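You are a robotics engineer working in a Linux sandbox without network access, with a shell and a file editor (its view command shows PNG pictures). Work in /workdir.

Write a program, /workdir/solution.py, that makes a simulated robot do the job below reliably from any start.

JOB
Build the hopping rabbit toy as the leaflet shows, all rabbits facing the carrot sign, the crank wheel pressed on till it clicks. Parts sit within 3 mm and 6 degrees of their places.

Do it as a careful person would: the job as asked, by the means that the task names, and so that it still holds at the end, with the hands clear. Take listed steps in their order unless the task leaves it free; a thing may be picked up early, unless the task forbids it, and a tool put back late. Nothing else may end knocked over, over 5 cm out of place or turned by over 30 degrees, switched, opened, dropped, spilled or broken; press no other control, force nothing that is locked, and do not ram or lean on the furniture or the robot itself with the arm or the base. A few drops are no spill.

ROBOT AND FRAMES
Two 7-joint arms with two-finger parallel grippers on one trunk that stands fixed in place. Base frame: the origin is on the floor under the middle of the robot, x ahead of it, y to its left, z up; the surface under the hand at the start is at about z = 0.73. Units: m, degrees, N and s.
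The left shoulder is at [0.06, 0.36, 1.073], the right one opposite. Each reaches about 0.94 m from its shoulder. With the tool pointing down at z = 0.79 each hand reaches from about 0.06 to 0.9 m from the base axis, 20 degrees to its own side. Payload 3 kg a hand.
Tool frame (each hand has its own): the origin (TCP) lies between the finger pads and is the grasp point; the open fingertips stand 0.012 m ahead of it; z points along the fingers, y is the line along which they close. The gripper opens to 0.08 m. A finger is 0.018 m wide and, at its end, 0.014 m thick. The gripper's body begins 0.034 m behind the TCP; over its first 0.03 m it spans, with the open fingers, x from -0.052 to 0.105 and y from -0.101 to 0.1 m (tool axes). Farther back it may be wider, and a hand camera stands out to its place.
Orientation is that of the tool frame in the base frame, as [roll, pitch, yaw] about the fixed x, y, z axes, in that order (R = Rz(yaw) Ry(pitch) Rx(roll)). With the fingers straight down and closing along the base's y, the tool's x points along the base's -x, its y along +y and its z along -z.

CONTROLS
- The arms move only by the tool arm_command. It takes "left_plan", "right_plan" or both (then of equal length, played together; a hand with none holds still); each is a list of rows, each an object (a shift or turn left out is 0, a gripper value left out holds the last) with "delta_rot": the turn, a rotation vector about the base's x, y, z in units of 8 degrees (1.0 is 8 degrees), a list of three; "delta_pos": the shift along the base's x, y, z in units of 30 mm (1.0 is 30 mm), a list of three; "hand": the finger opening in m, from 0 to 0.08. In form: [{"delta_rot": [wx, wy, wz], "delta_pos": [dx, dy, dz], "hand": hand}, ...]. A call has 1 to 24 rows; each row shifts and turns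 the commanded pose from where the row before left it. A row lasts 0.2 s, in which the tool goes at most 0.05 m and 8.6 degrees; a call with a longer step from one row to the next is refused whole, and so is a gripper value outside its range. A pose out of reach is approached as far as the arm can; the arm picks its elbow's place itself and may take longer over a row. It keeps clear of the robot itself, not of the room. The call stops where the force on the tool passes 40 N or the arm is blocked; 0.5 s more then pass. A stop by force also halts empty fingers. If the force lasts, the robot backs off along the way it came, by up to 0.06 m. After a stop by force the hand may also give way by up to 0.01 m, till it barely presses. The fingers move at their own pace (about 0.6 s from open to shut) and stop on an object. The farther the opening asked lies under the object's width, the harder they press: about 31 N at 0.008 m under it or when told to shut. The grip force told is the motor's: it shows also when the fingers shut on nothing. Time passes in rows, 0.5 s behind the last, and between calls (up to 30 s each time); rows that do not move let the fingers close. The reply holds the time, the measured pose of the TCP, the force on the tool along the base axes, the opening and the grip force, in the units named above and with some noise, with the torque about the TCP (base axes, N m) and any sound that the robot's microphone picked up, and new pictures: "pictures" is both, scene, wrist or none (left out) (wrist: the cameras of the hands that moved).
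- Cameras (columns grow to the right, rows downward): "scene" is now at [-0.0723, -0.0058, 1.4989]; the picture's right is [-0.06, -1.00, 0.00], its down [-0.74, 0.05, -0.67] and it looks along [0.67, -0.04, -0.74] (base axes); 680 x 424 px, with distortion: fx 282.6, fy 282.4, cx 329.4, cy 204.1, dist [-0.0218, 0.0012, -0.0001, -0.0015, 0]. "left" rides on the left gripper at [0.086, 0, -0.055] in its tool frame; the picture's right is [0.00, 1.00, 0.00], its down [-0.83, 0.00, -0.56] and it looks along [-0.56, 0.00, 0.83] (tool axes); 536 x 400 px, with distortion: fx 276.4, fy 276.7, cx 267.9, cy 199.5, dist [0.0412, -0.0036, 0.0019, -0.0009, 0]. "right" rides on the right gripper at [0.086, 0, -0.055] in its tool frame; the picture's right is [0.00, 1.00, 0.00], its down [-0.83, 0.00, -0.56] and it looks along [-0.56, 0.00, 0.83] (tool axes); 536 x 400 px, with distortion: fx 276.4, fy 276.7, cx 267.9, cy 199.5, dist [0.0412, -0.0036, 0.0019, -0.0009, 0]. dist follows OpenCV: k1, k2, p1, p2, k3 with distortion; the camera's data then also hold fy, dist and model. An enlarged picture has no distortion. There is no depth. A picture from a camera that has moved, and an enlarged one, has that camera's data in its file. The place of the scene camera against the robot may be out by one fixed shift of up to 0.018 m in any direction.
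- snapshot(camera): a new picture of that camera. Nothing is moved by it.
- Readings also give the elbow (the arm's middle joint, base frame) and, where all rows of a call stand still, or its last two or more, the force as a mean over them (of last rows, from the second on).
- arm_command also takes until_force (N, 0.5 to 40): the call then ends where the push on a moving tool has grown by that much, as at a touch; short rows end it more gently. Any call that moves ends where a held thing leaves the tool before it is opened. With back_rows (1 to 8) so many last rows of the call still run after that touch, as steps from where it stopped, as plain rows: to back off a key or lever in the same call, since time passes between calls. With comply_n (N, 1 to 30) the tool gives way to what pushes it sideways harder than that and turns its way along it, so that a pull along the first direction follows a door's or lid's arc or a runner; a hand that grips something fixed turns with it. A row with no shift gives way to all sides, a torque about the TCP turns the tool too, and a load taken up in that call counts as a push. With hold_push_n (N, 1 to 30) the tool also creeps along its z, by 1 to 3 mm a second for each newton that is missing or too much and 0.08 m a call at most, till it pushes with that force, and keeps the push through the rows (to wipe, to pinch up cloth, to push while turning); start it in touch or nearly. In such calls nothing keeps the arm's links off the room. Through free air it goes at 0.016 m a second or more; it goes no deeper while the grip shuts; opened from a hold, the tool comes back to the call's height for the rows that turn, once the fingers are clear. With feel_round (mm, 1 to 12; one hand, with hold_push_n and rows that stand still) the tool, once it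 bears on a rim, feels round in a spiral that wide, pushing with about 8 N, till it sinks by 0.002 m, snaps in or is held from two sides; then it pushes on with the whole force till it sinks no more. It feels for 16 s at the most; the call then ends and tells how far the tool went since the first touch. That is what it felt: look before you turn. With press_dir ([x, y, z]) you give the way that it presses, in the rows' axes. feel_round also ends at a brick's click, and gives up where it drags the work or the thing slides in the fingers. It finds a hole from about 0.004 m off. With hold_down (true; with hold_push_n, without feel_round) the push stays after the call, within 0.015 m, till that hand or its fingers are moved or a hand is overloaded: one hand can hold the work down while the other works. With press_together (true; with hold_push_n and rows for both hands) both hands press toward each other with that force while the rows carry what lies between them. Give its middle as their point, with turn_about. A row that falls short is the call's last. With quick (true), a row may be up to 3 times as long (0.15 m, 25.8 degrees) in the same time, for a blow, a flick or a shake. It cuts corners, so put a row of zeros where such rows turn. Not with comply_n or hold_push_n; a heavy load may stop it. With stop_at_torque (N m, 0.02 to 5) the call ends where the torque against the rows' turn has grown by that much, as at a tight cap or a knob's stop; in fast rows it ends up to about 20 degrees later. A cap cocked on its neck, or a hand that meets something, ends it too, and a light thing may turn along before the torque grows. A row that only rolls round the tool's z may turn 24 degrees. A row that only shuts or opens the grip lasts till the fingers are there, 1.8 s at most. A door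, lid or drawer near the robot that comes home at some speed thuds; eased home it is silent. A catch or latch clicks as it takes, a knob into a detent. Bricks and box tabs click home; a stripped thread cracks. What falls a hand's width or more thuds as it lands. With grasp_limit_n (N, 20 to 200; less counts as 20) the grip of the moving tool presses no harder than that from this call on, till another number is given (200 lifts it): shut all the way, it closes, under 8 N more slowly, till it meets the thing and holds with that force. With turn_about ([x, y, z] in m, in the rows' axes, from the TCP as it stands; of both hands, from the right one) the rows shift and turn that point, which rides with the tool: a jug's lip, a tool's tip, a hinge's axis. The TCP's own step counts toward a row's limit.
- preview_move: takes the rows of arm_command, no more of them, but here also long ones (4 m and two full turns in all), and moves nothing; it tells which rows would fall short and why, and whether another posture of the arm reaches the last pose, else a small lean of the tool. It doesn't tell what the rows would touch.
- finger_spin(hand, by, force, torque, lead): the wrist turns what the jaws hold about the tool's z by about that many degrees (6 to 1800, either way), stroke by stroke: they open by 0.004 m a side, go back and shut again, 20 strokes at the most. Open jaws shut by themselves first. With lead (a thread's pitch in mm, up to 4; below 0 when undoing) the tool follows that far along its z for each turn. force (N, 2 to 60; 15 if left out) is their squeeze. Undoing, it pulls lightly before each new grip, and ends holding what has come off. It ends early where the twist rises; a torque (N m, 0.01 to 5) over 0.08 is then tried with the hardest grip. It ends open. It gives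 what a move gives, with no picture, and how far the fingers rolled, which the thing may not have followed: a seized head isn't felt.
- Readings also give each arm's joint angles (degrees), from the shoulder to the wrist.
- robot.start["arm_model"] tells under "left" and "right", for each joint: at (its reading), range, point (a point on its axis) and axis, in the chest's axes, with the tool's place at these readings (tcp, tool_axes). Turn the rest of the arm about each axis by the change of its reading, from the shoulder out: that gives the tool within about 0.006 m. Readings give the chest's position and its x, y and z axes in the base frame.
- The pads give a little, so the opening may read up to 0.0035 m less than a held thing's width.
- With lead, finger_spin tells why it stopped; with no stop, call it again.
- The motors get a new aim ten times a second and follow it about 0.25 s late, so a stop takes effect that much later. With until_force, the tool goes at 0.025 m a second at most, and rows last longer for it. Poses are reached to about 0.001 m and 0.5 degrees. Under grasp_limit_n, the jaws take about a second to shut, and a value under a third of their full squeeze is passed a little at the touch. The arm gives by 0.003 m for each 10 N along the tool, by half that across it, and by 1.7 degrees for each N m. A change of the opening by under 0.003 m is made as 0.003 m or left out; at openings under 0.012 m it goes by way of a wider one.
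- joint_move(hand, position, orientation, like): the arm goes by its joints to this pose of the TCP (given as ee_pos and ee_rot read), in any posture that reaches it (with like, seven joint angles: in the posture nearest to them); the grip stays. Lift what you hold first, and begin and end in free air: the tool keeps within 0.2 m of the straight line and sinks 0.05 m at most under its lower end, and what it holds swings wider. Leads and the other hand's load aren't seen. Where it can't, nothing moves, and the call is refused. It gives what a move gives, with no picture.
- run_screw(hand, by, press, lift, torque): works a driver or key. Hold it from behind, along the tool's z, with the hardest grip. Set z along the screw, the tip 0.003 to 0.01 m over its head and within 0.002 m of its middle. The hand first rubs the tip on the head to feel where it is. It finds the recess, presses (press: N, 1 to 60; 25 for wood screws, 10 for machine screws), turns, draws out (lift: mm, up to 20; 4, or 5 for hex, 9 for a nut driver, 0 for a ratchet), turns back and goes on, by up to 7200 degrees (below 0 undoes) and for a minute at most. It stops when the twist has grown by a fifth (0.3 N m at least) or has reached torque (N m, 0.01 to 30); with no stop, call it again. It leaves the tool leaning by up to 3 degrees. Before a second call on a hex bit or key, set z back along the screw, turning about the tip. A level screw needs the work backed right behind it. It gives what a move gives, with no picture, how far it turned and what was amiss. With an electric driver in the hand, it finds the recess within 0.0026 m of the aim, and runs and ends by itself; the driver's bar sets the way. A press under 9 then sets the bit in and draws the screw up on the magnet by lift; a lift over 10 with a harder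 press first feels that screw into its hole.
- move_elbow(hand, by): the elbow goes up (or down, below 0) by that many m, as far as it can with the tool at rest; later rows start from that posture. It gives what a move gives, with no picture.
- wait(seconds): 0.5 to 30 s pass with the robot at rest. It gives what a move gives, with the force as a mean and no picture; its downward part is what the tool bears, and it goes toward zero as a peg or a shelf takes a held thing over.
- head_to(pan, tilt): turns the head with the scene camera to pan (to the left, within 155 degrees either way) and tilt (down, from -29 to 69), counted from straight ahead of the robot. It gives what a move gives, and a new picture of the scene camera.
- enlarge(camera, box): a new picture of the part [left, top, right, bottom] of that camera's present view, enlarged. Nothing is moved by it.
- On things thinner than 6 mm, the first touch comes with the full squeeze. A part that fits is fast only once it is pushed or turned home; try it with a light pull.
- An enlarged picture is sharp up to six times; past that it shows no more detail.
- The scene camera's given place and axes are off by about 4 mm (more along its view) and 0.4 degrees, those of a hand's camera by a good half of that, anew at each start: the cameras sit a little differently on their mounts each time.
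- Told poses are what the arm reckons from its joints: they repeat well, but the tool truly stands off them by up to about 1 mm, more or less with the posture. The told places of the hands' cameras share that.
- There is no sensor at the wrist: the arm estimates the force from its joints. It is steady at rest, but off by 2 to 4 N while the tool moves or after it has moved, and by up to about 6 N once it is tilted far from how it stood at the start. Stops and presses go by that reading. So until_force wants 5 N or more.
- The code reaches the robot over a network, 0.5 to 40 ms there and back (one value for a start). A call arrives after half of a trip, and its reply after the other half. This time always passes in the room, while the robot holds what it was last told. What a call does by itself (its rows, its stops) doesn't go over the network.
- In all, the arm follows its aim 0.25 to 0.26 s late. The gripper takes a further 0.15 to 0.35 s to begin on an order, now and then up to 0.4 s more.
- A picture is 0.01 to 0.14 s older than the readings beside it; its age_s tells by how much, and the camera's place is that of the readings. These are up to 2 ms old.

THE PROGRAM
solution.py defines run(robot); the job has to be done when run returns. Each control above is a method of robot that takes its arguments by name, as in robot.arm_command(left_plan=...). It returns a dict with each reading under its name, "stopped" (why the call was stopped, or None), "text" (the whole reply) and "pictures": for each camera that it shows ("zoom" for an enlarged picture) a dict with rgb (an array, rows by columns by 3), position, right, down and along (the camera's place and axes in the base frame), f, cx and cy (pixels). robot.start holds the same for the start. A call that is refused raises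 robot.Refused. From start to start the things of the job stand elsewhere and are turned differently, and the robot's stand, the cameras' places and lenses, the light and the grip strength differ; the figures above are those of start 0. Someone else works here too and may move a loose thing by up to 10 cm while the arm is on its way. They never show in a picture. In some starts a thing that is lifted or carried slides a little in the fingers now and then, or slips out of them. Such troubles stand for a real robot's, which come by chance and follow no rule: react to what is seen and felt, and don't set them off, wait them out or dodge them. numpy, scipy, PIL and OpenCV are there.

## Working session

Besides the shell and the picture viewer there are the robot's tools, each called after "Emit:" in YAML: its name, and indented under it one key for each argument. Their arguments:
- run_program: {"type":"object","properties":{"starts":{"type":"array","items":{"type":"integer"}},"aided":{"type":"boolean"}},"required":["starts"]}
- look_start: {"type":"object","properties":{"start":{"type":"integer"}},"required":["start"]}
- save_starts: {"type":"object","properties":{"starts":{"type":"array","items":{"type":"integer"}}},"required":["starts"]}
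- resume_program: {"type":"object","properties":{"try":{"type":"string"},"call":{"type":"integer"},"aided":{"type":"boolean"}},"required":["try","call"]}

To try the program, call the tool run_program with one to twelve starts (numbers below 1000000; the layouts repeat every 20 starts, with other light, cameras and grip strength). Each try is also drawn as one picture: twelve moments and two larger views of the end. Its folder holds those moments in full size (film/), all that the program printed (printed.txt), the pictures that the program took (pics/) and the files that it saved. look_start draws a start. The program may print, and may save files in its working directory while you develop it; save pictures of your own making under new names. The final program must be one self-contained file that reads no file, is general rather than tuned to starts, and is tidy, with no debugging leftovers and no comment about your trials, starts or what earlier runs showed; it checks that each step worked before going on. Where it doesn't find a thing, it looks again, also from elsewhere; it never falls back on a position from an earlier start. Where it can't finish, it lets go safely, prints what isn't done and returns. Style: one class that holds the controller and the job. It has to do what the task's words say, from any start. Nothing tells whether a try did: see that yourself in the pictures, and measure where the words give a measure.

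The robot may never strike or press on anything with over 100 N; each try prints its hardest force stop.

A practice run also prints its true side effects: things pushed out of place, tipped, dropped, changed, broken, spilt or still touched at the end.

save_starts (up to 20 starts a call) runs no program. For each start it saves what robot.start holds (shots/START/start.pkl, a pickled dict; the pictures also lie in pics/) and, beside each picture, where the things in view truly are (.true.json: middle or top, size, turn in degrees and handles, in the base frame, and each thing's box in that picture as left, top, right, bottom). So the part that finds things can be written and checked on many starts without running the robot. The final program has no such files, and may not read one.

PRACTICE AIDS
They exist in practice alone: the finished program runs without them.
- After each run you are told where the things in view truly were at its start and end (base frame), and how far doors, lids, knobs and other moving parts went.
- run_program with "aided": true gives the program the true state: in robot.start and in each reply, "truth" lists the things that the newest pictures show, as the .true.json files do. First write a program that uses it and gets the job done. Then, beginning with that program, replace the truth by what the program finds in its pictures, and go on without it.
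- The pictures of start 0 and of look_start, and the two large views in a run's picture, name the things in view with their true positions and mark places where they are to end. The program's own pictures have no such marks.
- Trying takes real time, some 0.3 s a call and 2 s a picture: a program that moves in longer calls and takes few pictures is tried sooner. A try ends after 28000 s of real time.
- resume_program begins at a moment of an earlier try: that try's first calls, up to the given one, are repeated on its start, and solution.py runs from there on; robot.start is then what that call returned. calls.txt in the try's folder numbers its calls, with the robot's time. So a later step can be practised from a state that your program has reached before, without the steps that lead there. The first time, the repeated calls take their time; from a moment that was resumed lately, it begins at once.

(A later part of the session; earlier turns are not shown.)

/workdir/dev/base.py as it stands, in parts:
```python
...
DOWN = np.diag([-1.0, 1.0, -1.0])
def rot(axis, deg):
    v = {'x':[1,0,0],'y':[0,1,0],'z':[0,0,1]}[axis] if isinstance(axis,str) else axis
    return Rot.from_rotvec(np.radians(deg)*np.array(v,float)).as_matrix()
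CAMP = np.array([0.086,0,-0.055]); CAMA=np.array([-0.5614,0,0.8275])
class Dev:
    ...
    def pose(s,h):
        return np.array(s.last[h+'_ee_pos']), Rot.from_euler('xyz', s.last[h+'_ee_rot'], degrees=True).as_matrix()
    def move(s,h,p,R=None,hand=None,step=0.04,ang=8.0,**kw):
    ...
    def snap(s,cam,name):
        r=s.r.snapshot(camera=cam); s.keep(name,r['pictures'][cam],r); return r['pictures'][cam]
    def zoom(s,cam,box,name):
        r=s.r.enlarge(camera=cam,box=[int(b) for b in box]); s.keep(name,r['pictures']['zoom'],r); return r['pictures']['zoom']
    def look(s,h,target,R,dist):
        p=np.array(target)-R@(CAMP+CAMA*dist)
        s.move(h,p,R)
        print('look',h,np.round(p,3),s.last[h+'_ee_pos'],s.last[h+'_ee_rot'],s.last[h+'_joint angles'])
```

Emit:
run_program:
  starts: [0]
  aided: true

```text
start 0: the program ran to its end; ended at 8 s after 14 calls; force stops 0; side effects: none; picture: runs/003_start0/film.png
truly, at the start (base frame, m): end wall middle [0.685, 0.14, 0.804], turned -90.0 degrees; end wall middle [0.685, 0.195, 0.804], turned -90.0 degrees; cam shaft middle [0.57, -0.057, 0.779], turned -146.0 degrees; grass deck middle [0.493, -0.05, 0.765], turned -90.0 degrees; guide block middle [0.545, -0.235, 0.763], turned -90.0 degrees; white hopping rabbit middle [0.545, 0.12, 0.807], turned -90.0 degrees; guide block middle [0.545, -0.29, 0.763], turned -90.0 degrees; pink hopping rabbit middle [0.545, 0.192, 0.807], turned -90.0 degrees; guide block middle [0.545, -0.345, 0.763], turned -90.0 degrees; yellow hopping rabbit middle [0.545, 0.264, 0.807], turned -90.0 degrees; carrot sign middle [0.685, -0.34, 0.787], turned -90.0 degrees; crank wheel middle [0.685, -0.259, 0.772], turned 163.0 degrees; toy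 plinth middle [0.675, -0.05, 0.759], turned -90.0 degrees; cam toy board middle [0.615, -0.05, 0.757], turned -90.0 degrees; cam toy leaflet middle [0.932, -0.078, 0.863], turned -78.0 degrees
truly, at the end (base frame, m): end wall middle [0.685, 0.14, 0.804], turned -90.0 degrees; end wall middle [0.685, 0.195, 0.804], turned -90.0 degrees; cam shaft middle [0.57, -0.057, 0.779], turned -146.0 degrees; grass deck middle [0.493, -0.05, 0.765], turned -90.0 degrees; guide block middle [0.545, -0.235, 0.763], turned -90.0 degrees; white hopping rabbit middle [0.545, 0.12, 0.807], turned -90.0 degrees; guide block middle [0.545, -0.29, 0.763], turned -90.0 degrees; pink hopping rabbit middle [0.545, 0.192, 0.807], turned -90.0 degrees; guide block middle [0.545, -0.345, 0.763], turned -90.0 degrees; yellow hopping rabbit middle [0.545, 0.264, 0.807], turned -90.0 degrees; carrot sign middle [0.685, -0.34, 0.787], turned -90.0 degrees; crank wheel middle [0.685, -0.259, 0.772], turned 163.0 degrees; cam toy leaflet middle [0.932, -0.078, 0.863], turned -78.0 degrees; toy plinth middle [0.675, -0.05, 0.759], turned -90.0 degrees; cam toy board middle [0.615, -0.05, 0.757], turned -90.0 degrees
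dict_keys(['stopped', 'text', 'clock', 'left_ee_pos', 'left_ee_rot', 'left_force', 'left_torque', 'left_finger_gap', 'left_grip_force', 'left_joint angles', 'left_elbow', 'right_ee_pos', 'right_ee_rot', 'right_force', 'right_torque', 'right_finger_gap', 'right_grip_force', 'right_joint angles', 'right_elbow', 'chest position', 'chest axes', 'head pan, tilt', 'truth', 'pictures', 'arm_model'])
clock: 4.3
left_ee_pos: [0.45, 0.42, 1.05]
left_ee_rot: [-180.0, -0.1, -179.9]
left_force: [1.5, -0.6, -0.7]
left_torque: [0.05, 0.25, 0.1]
left_finger_gap: 0.0801
left_grip_force: 0.0
left_joint angles: [3.3, -26.0, -11.5, 148.0, -5.9, 57.8, -3.9]
left_elbow: [-0.0049, 0.38, 1.392]
right_ee_pos: [0.4496, -0.4504, 1.0499]
right_ee_rot: [179.9, 0.0, -179.9]
right_force: [0.0, 0.7, -1.7]
right_torque: [-0.04, 0.17, -0.08]
right_finger_gap: 0.0801
right_grip_force: 0.0
right_joint angles: [-4.1, -24.7, -8.6, 147.1, -4.1, 57.4, -9.9]
right_elbow: [0.0008, -0.368, 1.394]
right joints allow a turn about the tool's z of: [180.0, -240.0]
chest position: [0.0002, 0.0, 1.0731]
chest axes: [[1.0, -0.0001, -0.0001], [0.0001, 1.0, 0.0], [0.0001, 0.0, 1.0]]
head pan, tilt: [-3.6, 47.8]
look right [ 0.748 -0.078  1.019] [0.749, -0.0796, 1.0207] [-179.8, 24.8, 179.8] [17.7, 27.1, 6.4, 95.6, -21.6, 36.2, 38.2]
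```

```bash
cd /workdir; ls -R runs/003_start0 | head -70; cat runs/003_start0/calls.txt | cut -c1-200; python3 -c "
import cv2,glob
for f in glob.glob('runs/003_start0/*.png'): print(f,cv2.imread(f).shape)"
```

```text
runs/003_start0:
calls.txt
film
film.png
leaf0.pkl
leaf0.png
leaf1.pkl
leaf1.png
leaf2.pkl
leaf2.png
leaf3.pkl
leaf3.png
leaf4.pkl
leaf4.png
leaf5.pkl
leaf5.png
pics
printed.txt
s0.pkl
s0.png
s_l.pkl
s_l.png
s_leaf.pkl
s_leaf.png
s_m.pkl
s_m.png
s_r.pkl
s_r.png
solution.py

runs/003_start0/film:
00_0s.png
01_0s.png
02_0s.png
03_4s.png
04_4s.png
05_4s.png
06_4s.png
07_4s.png
08_4s.png
09_8s.png
10_8s.png
11_8s.png

runs/003_start0/pics:
000_left.json
000_left.png
000_right.json
000_right.png
000_scene.json
000_scene.png
003_scene.json
003_scene.png
004_zoom.json
004_zoom.png
005_zoom.json
005_zoom.png
006_zoom.json
006_zoom.png
007_zoom.json
007_zoom.png
009_right.json
009_right.png
010_zoom.json
010_zoom.png
011_zoom.json
011_zoom.png
012_zoom.json
012_zoom.png
013_zoom.json
1 2.0 s arm_command
2 4.3 s arm_command
3 4.3 s snapshot
4 4.4 s enlarge
5 4.4 s enlarge
6 4.5 s enlarge
7 4.5 s enlarge
8 8.2 s arm_command
9 8.2 s snapshot
10 8.3 s enlarge
11 8.3 s enlarge
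12 8.3 s enlarge
13 8.4 s enlarge
14 8.4 s enlarge
runs/003_start0/leaf2.png (396, 536, 3)
runs/003_start0/s_r.png (423, 680, 3)
runs/003_start0/s0.png (424, 680, 3)
runs/003_start0/s_leaf.png (423, 680, 3)
runs/003_start0/leaf1.png (396, 536, 3)
runs/003_start0/s_m.png (423, 680, 3)
runs/003_start0/s_l.png (423, 680, 3)
runs/003_start0/leaf0.png (400, 536, 3)
runs/003_start0/leaf4.png (396, 536, 3)
runs/003_start0/leaf3.png (396, 536, 3)
runs/003_start0/leaf5.png (396, 536, 3)
runs/003_start0/film.png (1000, 1280, 3)
```

View /workdir/runs/003_start0/film.png

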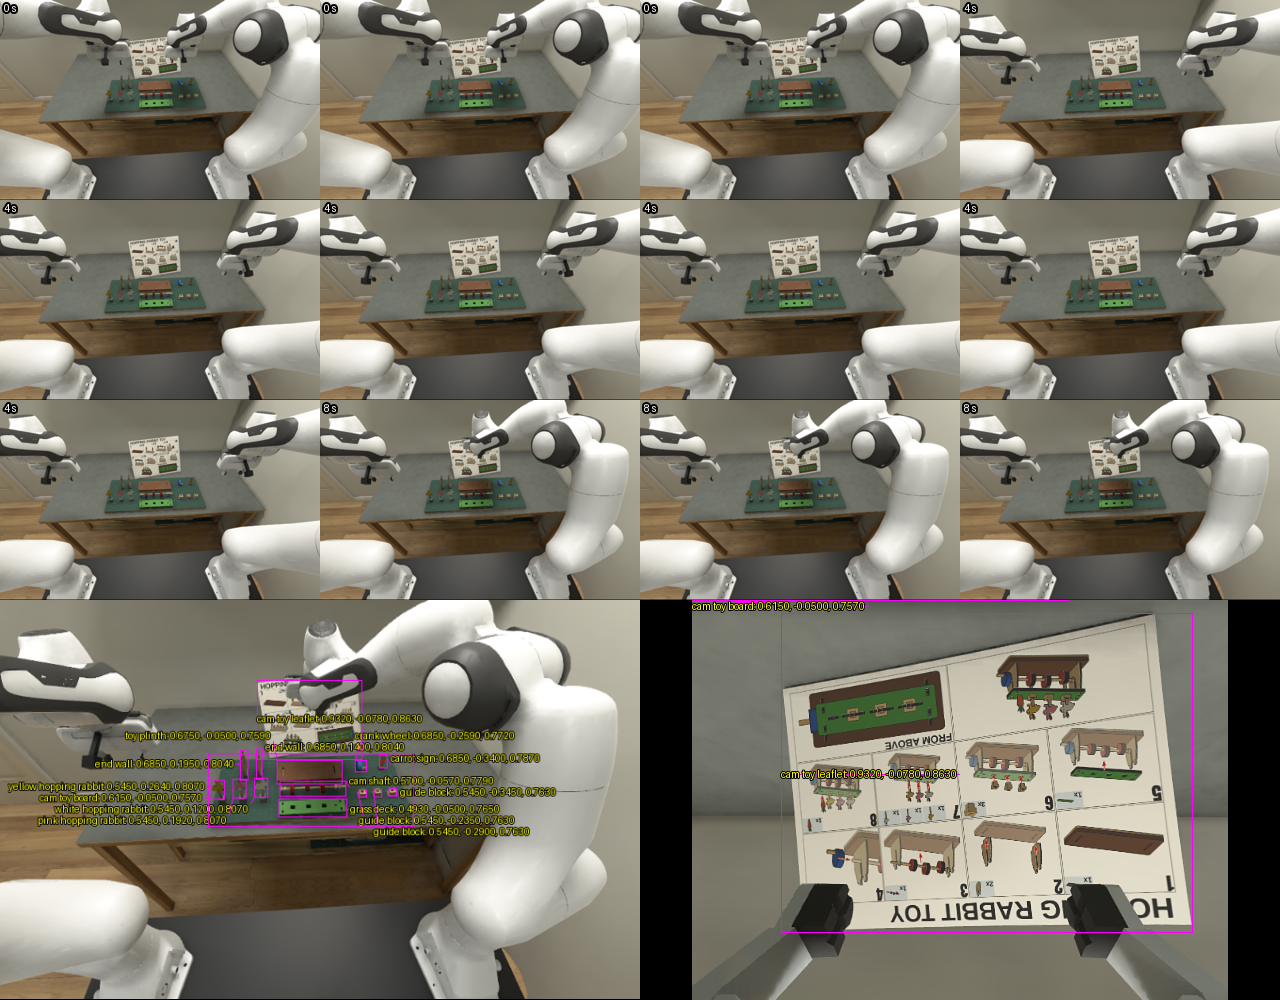

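```bash
cd /workdir; cat > dev/e2.py <<'E'
def run(robot):
    d=Dev(robot)
    d.move('left',[0.45,0.42,1.05],DOWN)
    R=rot('z',12)@rot('y',-25)@DOWN
    d.look('right',[0.925,-0.078,0.873],R,0.33)
    p=d.snap('right','leaf0')
    import json
    xs=[85,175,268,360]
    k=0
    for y in (40,110,180,250):
        for x in (70,170,270,370):
            d.zoom('right',[x-5,y-5,x+105,y+78],'z%02d'%k); k+=1
E
cat dev/base.py dev/e2.py > solution.py
```

```text
(no output)
```

Emit:
run_program:
  starts: [0]

```text
start 0: the program ran to its end; ended at 4 s after 19 calls; force stops 0; side effects: none; picture: runs/004_start0/film.png
truly, at the start (base frame, m): end wall middle [0.685, 0.14, 0.804], turned -90.0 degrees; end wall middle [0.685, 0.195, 0.804], turned -90.0 degrees; cam shaft middle [0.57, -0.057, 0.779], turned -146.0 degrees; grass deck middle [0.493, -0.05, 0.765], turned -90.0 degrees; guide block middle [0.545, -0.235, 0.763], turned -90.0 degrees; white hopping rabbit middle [0.545, 0.12, 0.807], turned -90.0 degrees; guide block middle [0.545, -0.29, 0.763], turned -90.0 degrees; pink hopping rabbit middle [0.545, 0.192, 0.807], turned -90.0 degrees; guide block middle [0.545, -0.345, 0.763], turned -90.0 degrees; yellow hopping rabbit middle [0.545, 0.264, 0.807], turned -90.0 degrees; carrot sign middle [0.685, -0.34, 0.787], turned -90.0 degrees; crank wheel middle [0.685, -0.259, 0.772], turned 163.0 degrees; toy plinth middle [0.675, -0.05, 0.759], turned -90.0 degrees; cam toy board middle [0.615, -0.05, 0.757], turned -90.0 degrees; cam toy leaflet middle [0.932, -0.078, 0.863], turned -78.0 degrees
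truly, at the end (base frame, m): end wall middle [0.685, 0.14, 0.804], turned -90.0 degrees; end wall middle [0.685, 0.195, 0.804], turned -90.0 degrees; cam shaft middle [0.57, -0.057, 0.779], turned -146.0 degrees; grass deck middle [0.493, -0.05, 0.765], turned -90.0 degrees; guide block middle [0.545, -0.235, 0.763], turned -90.0 degrees; white hopping rabbit middle [0.545, 0.12, 0.807], turned -90.0 degrees; guide block middle [0.545, -0.29, 0.763], turned -90.0 degrees; pink hopping rabbit middle [0.545, 0.192, 0.807], turned -90.0 degrees; guide block middle [0.545, -0.345, 0.763], turned -90.0 degrees; yellow hopping rabbit middle [0.545, 0.264, 0.807], turned -90.0 degrees; carrot sign middle [0.685, -0.34, 0.787], turned -90.0 degrees; crank wheel middle [0.685, -0.259, 0.772], turned 163.0 degrees; cam toy leaflet middle [0.932, -0.078, 0.863], turned -78.0 degrees; toy plinth middle [0.675, -0.05, 0.759], turned -90.0 degrees; cam toy board middle [0.615, -0.05, 0.757], turned -90.0 degrees
look right [ 0.747 -0.116  1.029] [0.7461, -0.116, 1.0286] [-179.9, 24.6, -168.1] [14.9, 23.2, 5.5, 101.4, -10.3, 31.4, 15.2]
```

```bash
cd /workdir; cat > dev/rect.py <<'E'
import pickle,cv2,numpy as np,glob,sys
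# mosaic the zooms into one upright picture
d='runs/004_start0/'
P=pickle.load(open(d+'leaf0.pkl','rb'))
S=4.6
W,H=int(430*S),int(310*S)
out=np.zeros((H,W,3),np.uint8)
uu,vv=np.meshgrid(np.arange(W)/S+55,np.arange(H)/S+30)
ray=P['along']+((uu-P['cx'])/P['f'])[...,None]*P['right']+((vv-P['cy'])/P['f'])[...,None]*P['down']
for f in sorted(glob.glob(d+'z*.pkl')):
    Z=pickle.load(open(f,'rb'))
    z=ray@Z['along']; u=(ray@Z['right'])/z*Z['f']+Z['cx']; v=(ray@Z['down'])/z*Z['f']+Z['cy']
    im=cv2.remap(Z['rgb'],u.astype('f4'),v.astype('f4'),cv2.INTER_CUBIC)
    m=(u>1)&(v>1)&(u<Z['rgb'].shape[1]-2)&(v<Z['rgb'].shape[0]-2)
    out[m]=im[m]
print({k:v for k,v in Z.items() if k not in('rgb','rep')})
cv2.imwrite('pics/leaf.png',out[::-1,::-1,::-1])
E
python3 dev/rect.py
```

```text
{'position': array([ 0.6482, -0.1358,  1.0415]), 'right': array([-2.053e-01,  9.787e-01,  7.000e-04]), 'down': array([0.5049, 0.1053, 0.8568]), 'along': array([ 0.8384,  0.1762, -0.5157]), 'f': 1330.6, 'cx': -451.4, 'cy': -213.0, 'age_s': 0.136}
```

View /workdir/pics/leaf.png

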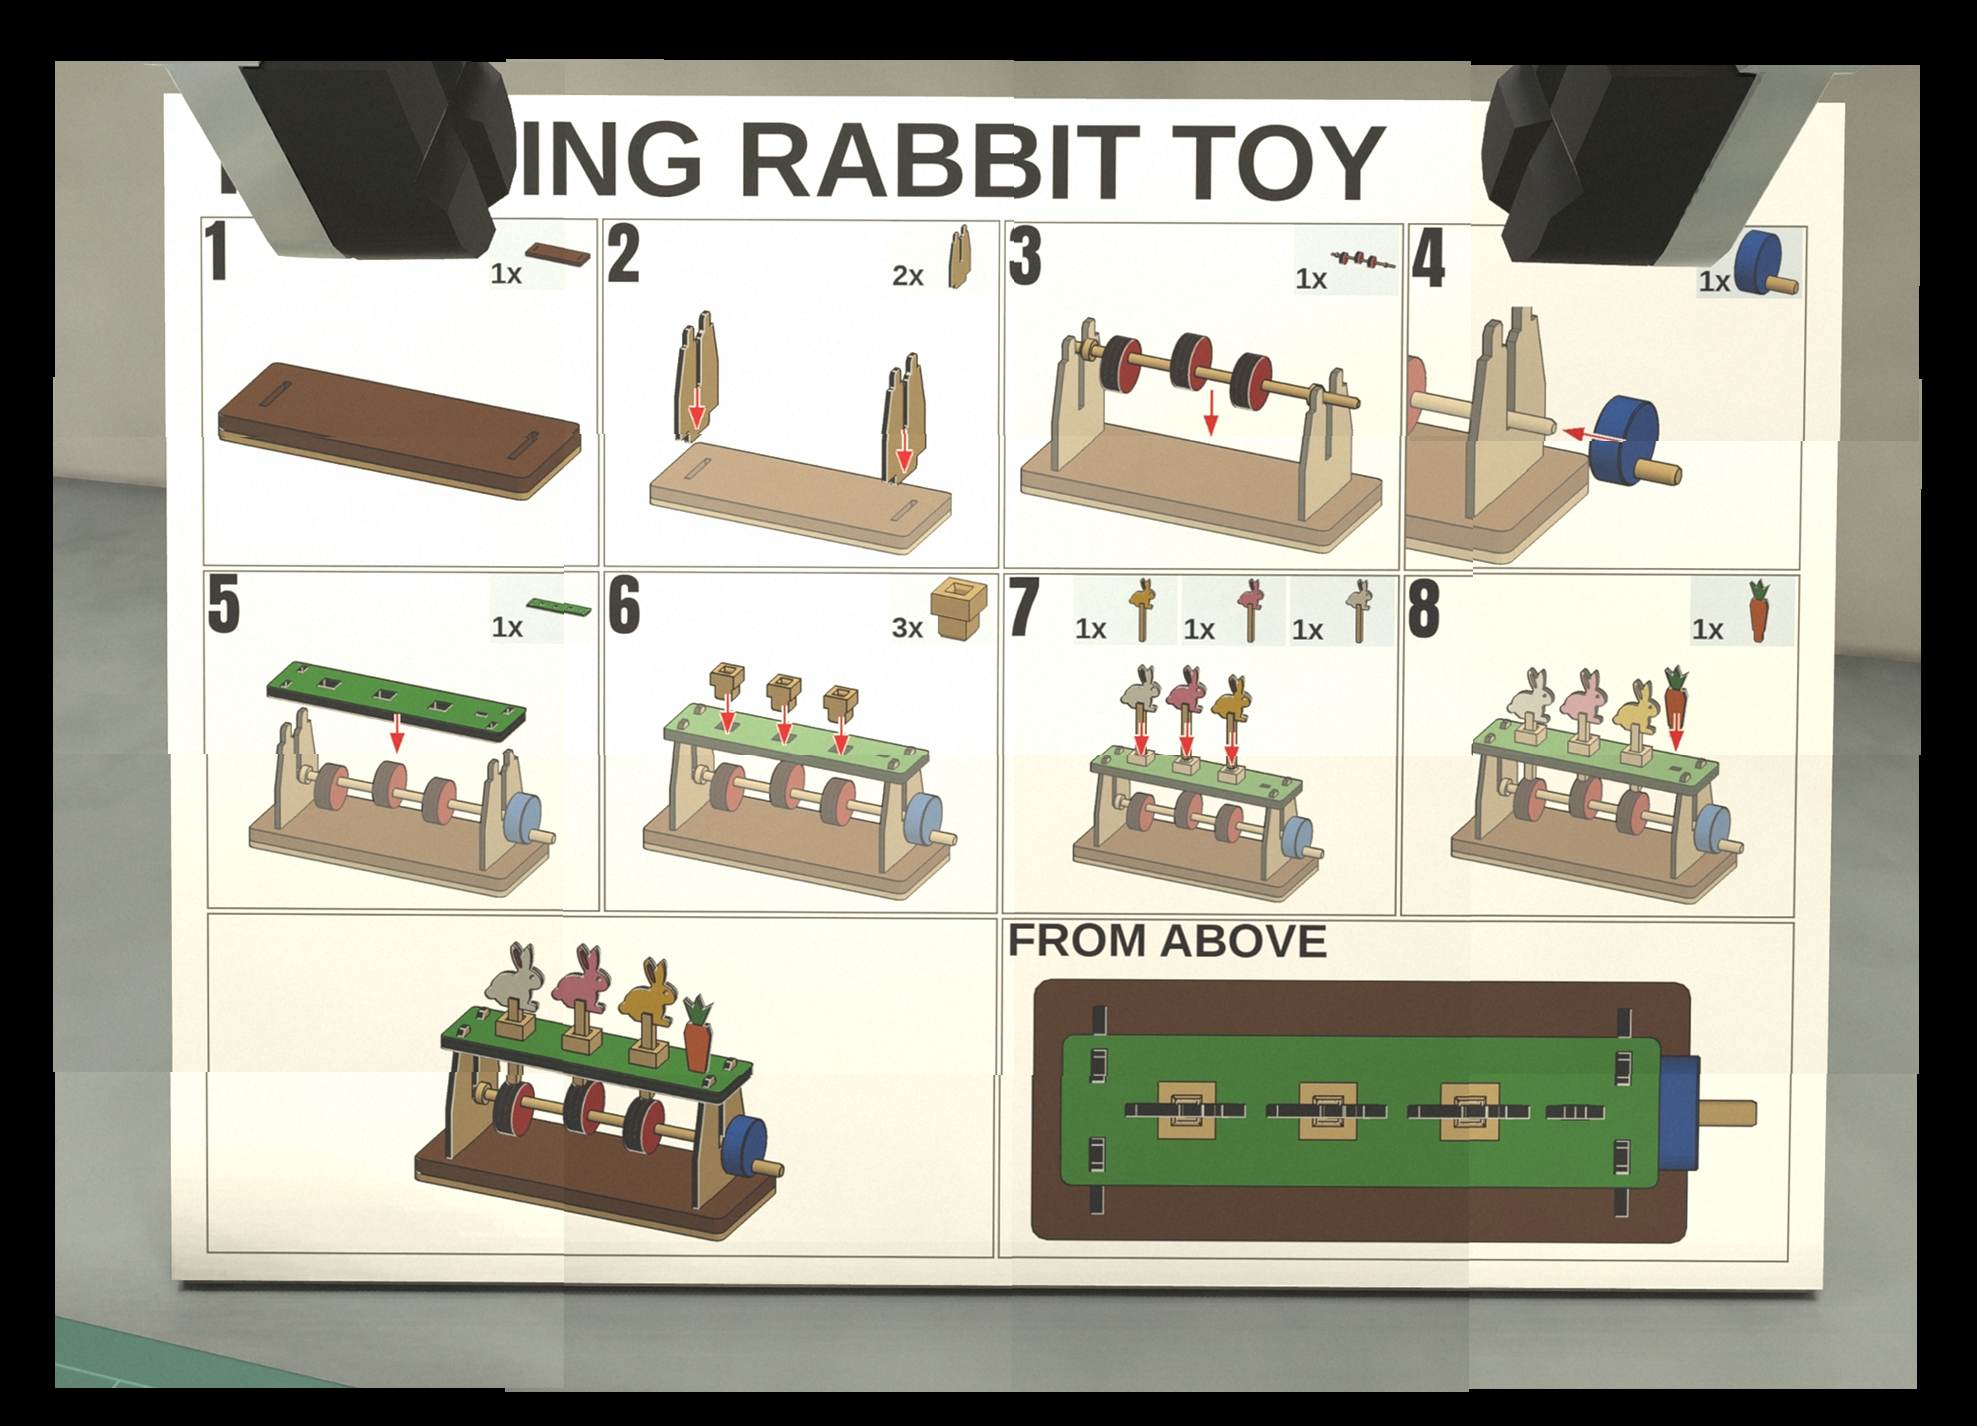

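```bash
cd /workdir; cat >> dev/base.py <<'E'
    def zoom_at(s,cam,pt,half,name):
        h=cam; p,R=s.pose(h); c=R.T@(np.array(pt)-p)-CAMP
        z=c@CAMA; u=267.9+276.4*c[1]/z; v=199.5+276.4*(c@np.array([-0.8275,0,-0.5614]))/z
        w=276.4*half/z; w=max(w,45); hh=w*0.746
        return s.zoom(cam,[max(0,u-w),max(0,v-hh),min(536,u+w),min(400,v+hh)],name)
E
cat > dev/e3.py <<'E'
def run(robot):
    d=Dev(robot)
    B=np.array([0.615,-0.05,0])
    def P(x,y,z): return B+[x,y,z]
    d.move('right',[0.45,-0.45,1.05],DOWN)
    # left hand: front views
    R=rot('y',-15)@DOWN
    d.look('left',P(-0.07,0.24,0.80),R,0.22); d.snap('left','a0')
    d.zoom_at('left',P(-0.07,0.17,0.805),0.085,'a1')
    d.zoom_at('left',P(-0.07,0.24,0.765),0.04,'a2')
    d.zoom_at('left',P(-0.07,0.24,0.84),0.04,'a3')
    d.move('left',d.pose('left')[0]+[0,0,0.1])
    R=rot('z',-90)@rot('y',-15)@DOWN
    d.look('left',P(0.07,0.245,0.80),R,0.22); d.snap('left','b0')
    d.zoom_at('left',P(0.07,0.245,0.805),0.085,'b1')
    d.zoom_at('left',P(0.07,0.245,0.765),0.05,'b2')
    d.zoom_at('left',P(0.07,0.245,0.84),0.04,'b3')
    d.move('left',d.pose('left')[0]+[0,0,0.1])
    d.move('left',[0.45,0.42,1.05],DOWN)
    R=rot('y',-15)@DOWN
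    d.look('right',P(-0.045,0,0.78),R,0.22); d.snap('right','c0')
    d.zoom_at('right',P(-0.045,0.09,0.775),0.055,'c1')
    d.zoom_at('right',P(-0.045,-0.10,0.775),0.055,'c2')
    d.zoom_at('right',P(-0.122,0.08,0.76),0.055,'c3')
    d.zoom_at('right',P(-0.122,-0.08,0.76),0.055,'c4')
    d.look('right',P(-0.07,-0.24,0.765),R,0.2); d.snap('right','d0')
    d.zoom_at('right',P(-0.07,-0.24,0.765),0.03,'d1')
    d.look('right',P(0.07,-0.25,0.775),R,0.2); d.snap('right','e0')
    d.zoom_at('right',P(0.07,-0.21,0.772),0.04,'e1')
    d.zoom_at('right',P(0.07,-0.29,0.787),0.06,'e2')
    d.move('right',d.pose('right')[0]+[0,0,0.1])
    R=rot('z',-90)@rot('y',-15)@DOWN
    d.look('right',P(0.07,-0.2,0.775),R,0.2); d.snap('right','f0')
    d.zoom_at('right',P(0.07,-0.2,0.772),0.04,'f1')
    d.move('right',d.pose('right')[0]+[0,0,0.1])
    R=rot('z',90)@rot('y',-15)@DOWN
    d.look('right',P(-0.045,-0.13,0.775),R,0.2); d.snap('right','g0')
    d.zoom_at('right',P(-0.045,-0.12,0.775),0.03,'g1')
    d.zoom_at('right',P(0.07,-0.21,0.772),0.04,'g2')
    d.zoom_at('right',P(-0.122,-0.1,0.76),0.04,'g3')
    d.move('right',d.pose('right')[0]+[0,0,0.1])
    R=rot('y',34)@DOWN
    d.look('right',P(-0.0,0,0.76),R,0.28); d.snap('right','h0')
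    d.zoom_at('right',P(0.06,0.09,0.768),0.07,'h1')
    d.zoom_at('right',P(0.06,-0.09,0.768),0.07,'h2')
    d.zoom_at('right',P(-0.09,0.07,0.768),0.09,'h3')
    d.zoom_at('right',P(-0.09,-0.07,0.768),0.09,'h4')
E
cat dev/base.py dev/e3.py > solution.py
cat > dev/mont.py <<'E'
import sys,cv2,numpy as np
# usage: mont.py out cols flip files...
out=sys.argv[1]; cols=int(sys.argv[2]); flip=int(sys.argv[3]); fs=sys.argv[4:]
ims=[]
for f in fs:
    im=cv2.imread(f)
    if flip: im=im[::-1,::-1].copy()
    c=np.zeros((400,536,3),np.uint8)
    s=min(400/im.shape[0],536/im.shape[1]); im=cv2.resize(im,None,fx=s,fy=s,interpolation=cv2.INTER_AREA) if abs(s-1)>0.02 else im[:400,:536]
    c[:im.shape[0],:im.shape[1]]=im[:400,:536]
    cv2.putText(c,f.split('/')[-1],(5,15),0,0.5,(0,255,255),1); ims.append(c)
while len(ims)%cols: ims.append(np.zeros_like(ims[0]))
cv2.imwrite(out,np.vstack([np.hstack(ims[i:i+cols]) for i in range(0,len(ims),cols)]))
E
```

```text
(no output)
```

Emit:
run_program:
  starts: [0]
  aided: true

```text
start 0: the program ran to its end; ended at 36 s after 44 calls; force stops 0; side effects: none; picture: runs/005_start0/film.png
truly, at the start (base frame, m): end wall middle [0.685, 0.14, 0.804], turned -90.0 degrees; end wall middle [0.685, 0.195, 0.804], turned -90.0 degrees; cam shaft middle [0.57, -0.057, 0.779], turned -146.0 degrees; grass deck middle [0.493, -0.05, 0.765], turned -90.0 degrees; guide block middle [0.545, -0.235, 0.763], turned -90.0 degrees; white hopping rabbit middle [0.545, 0.12, 0.807], turned -90.0 degrees; guide block middle [0.545, -0.29, 0.763], turned -90.0 degrees; pink hopping rabbit middle [0.545, 0.192, 0.807], turned -90.0 degrees; guide block middle [0.545, -0.345, 0.763], turned -90.0 degrees; yellow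 hopping rabbit middle [0.545, 0.264, 0.807], turned -90.0 degrees; carrot sign middle [0.685, -0.34, 0.787], turned -90.0 degrees; crank wheel middle [0.685, -0.259, 0.772], turned 163.0 degrees; toy plinth middle [0.675, -0.05, 0.759], turned -90.0 degrees; cam toy board middle [0.615, -0.05, 0.757], turned -90.0 degrees; cam toy leaflet middle [0.932, -0.078, 0.863], turned -78.0 degrees
truly, at the end (base frame, m): end wall middle [0.685, 0.14, 0.804], turned -90.0 degrees; end wall middle [0.685, 0.195, 0.804], turned -90.0 degrees; cam shaft middle [0.57, -0.057, 0.779], turned -146.0 degrees; grass deck middle [0.493, -0.05, 0.765], turned -90.0 degrees; guide block middle [0.545, -0.235, 0.763], turned -90.0 degrees; white hopping rabbit middle [0.545, 0.12, 0.807], turned -90.0 degrees; guide block middle [0.545, -0.29, 0.763], turned -90.0 degrees; pink hopping rabbit middle [0.545, 0.192, 0.807], turned -90.0 degrees; guide block middle [0.545, -0.345, 0.763], turned -90.0 degrees; yellow hopping rabbit middle [0.545, 0.264, 0.807], turned -90.0 degrees; carrot sign middle [0.685, -0.34, 0.787], turned -90.0 degrees; crank wheel middle [0.685, -0.259, 0.772], turned 163.0 degrees; toy plinth middle [0.675, -0.05, 0.759], turned -90.0 degrees; cam toy board middle [0.615, -0.05, 0.757], turned -90.0 degrees; cam toy leaflet middle [0.932, -0.078, 0.863], turned -78.0 degrees
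look left [0.476 0.19  0.913] [0.4759, 0.1897, 0.913] [179.7, 15.3, 179.8] [10.6, -3.6, 10.6, 155.2, -19.9, 15.0, 39.7]
look left [0.685 0.264 0.913] [0.6848, 0.2651, 0.9122] [-179.6, 14.9, 90.0] [8.7, 25.2, -3.2, 108.9, 22.5, 47.1, -99.7]
look right [ 0.501 -0.05   0.893] [0.501, -0.05, 0.893] [-179.8, 15.2, 179.9] [15.5, 12.5, 18.6, 136.2, -33.9, 22.7, 63.8]
look right [ 0.491 -0.29   0.865] [0.4908, -0.2914, 0.8648] [179.8, 14.8, -180.0] [-5.2, 3.9, 10.0, 157.5, -24.4, 4.2, 28.9]
look right [ 0.631 -0.3    0.875] [0.6318, -0.2998, 0.875] [179.9, 14.8, -180.0] [-7.6, 18.8, 12.1, 132.0, -17.5, 15.5, 19.6]
look right [ 0.685 -0.196  0.875] [0.6855, -0.1972, 0.8756] [-179.8, 14.9, 90.2] [19.5, 33.1, -2.2, 100.6, -16.5, 52.2, 118.4]
look right [ 0.57  -0.234  0.875] [0.5706, -0.2352, 0.8736] [-179.8, 15.4, -89.7] [-35.2, 20.3, 45.1, 134.5, 2.1, 28.6, -84.2]
look right [ 0.655 -0.05   0.946] [0.6552, -0.0492, 0.946] [-179.9, -34.3, 179.7] [10.2, 59.1, 27.5, 48.2, -6.3, 106.5, 31.7]
```

```bash
cd /workdir; r=runs/005_start0; python3 dev/mont.py pics/m1.png 3 1 $r/{a0,a1,a2,b0,b1,b2,a3,b3,c0}.png;  python3 dev/mont.py pics/m2.png 3 1 $r/{c1,c2,c3,c4,d0,d1,e0,e1,e2}.png; python3 dev/mont.py pics/m3.png 3 1 $r/{f1,g1,g2,g3,h0,h1,h2,h3,h4}.png
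```

```text
(no output)
```

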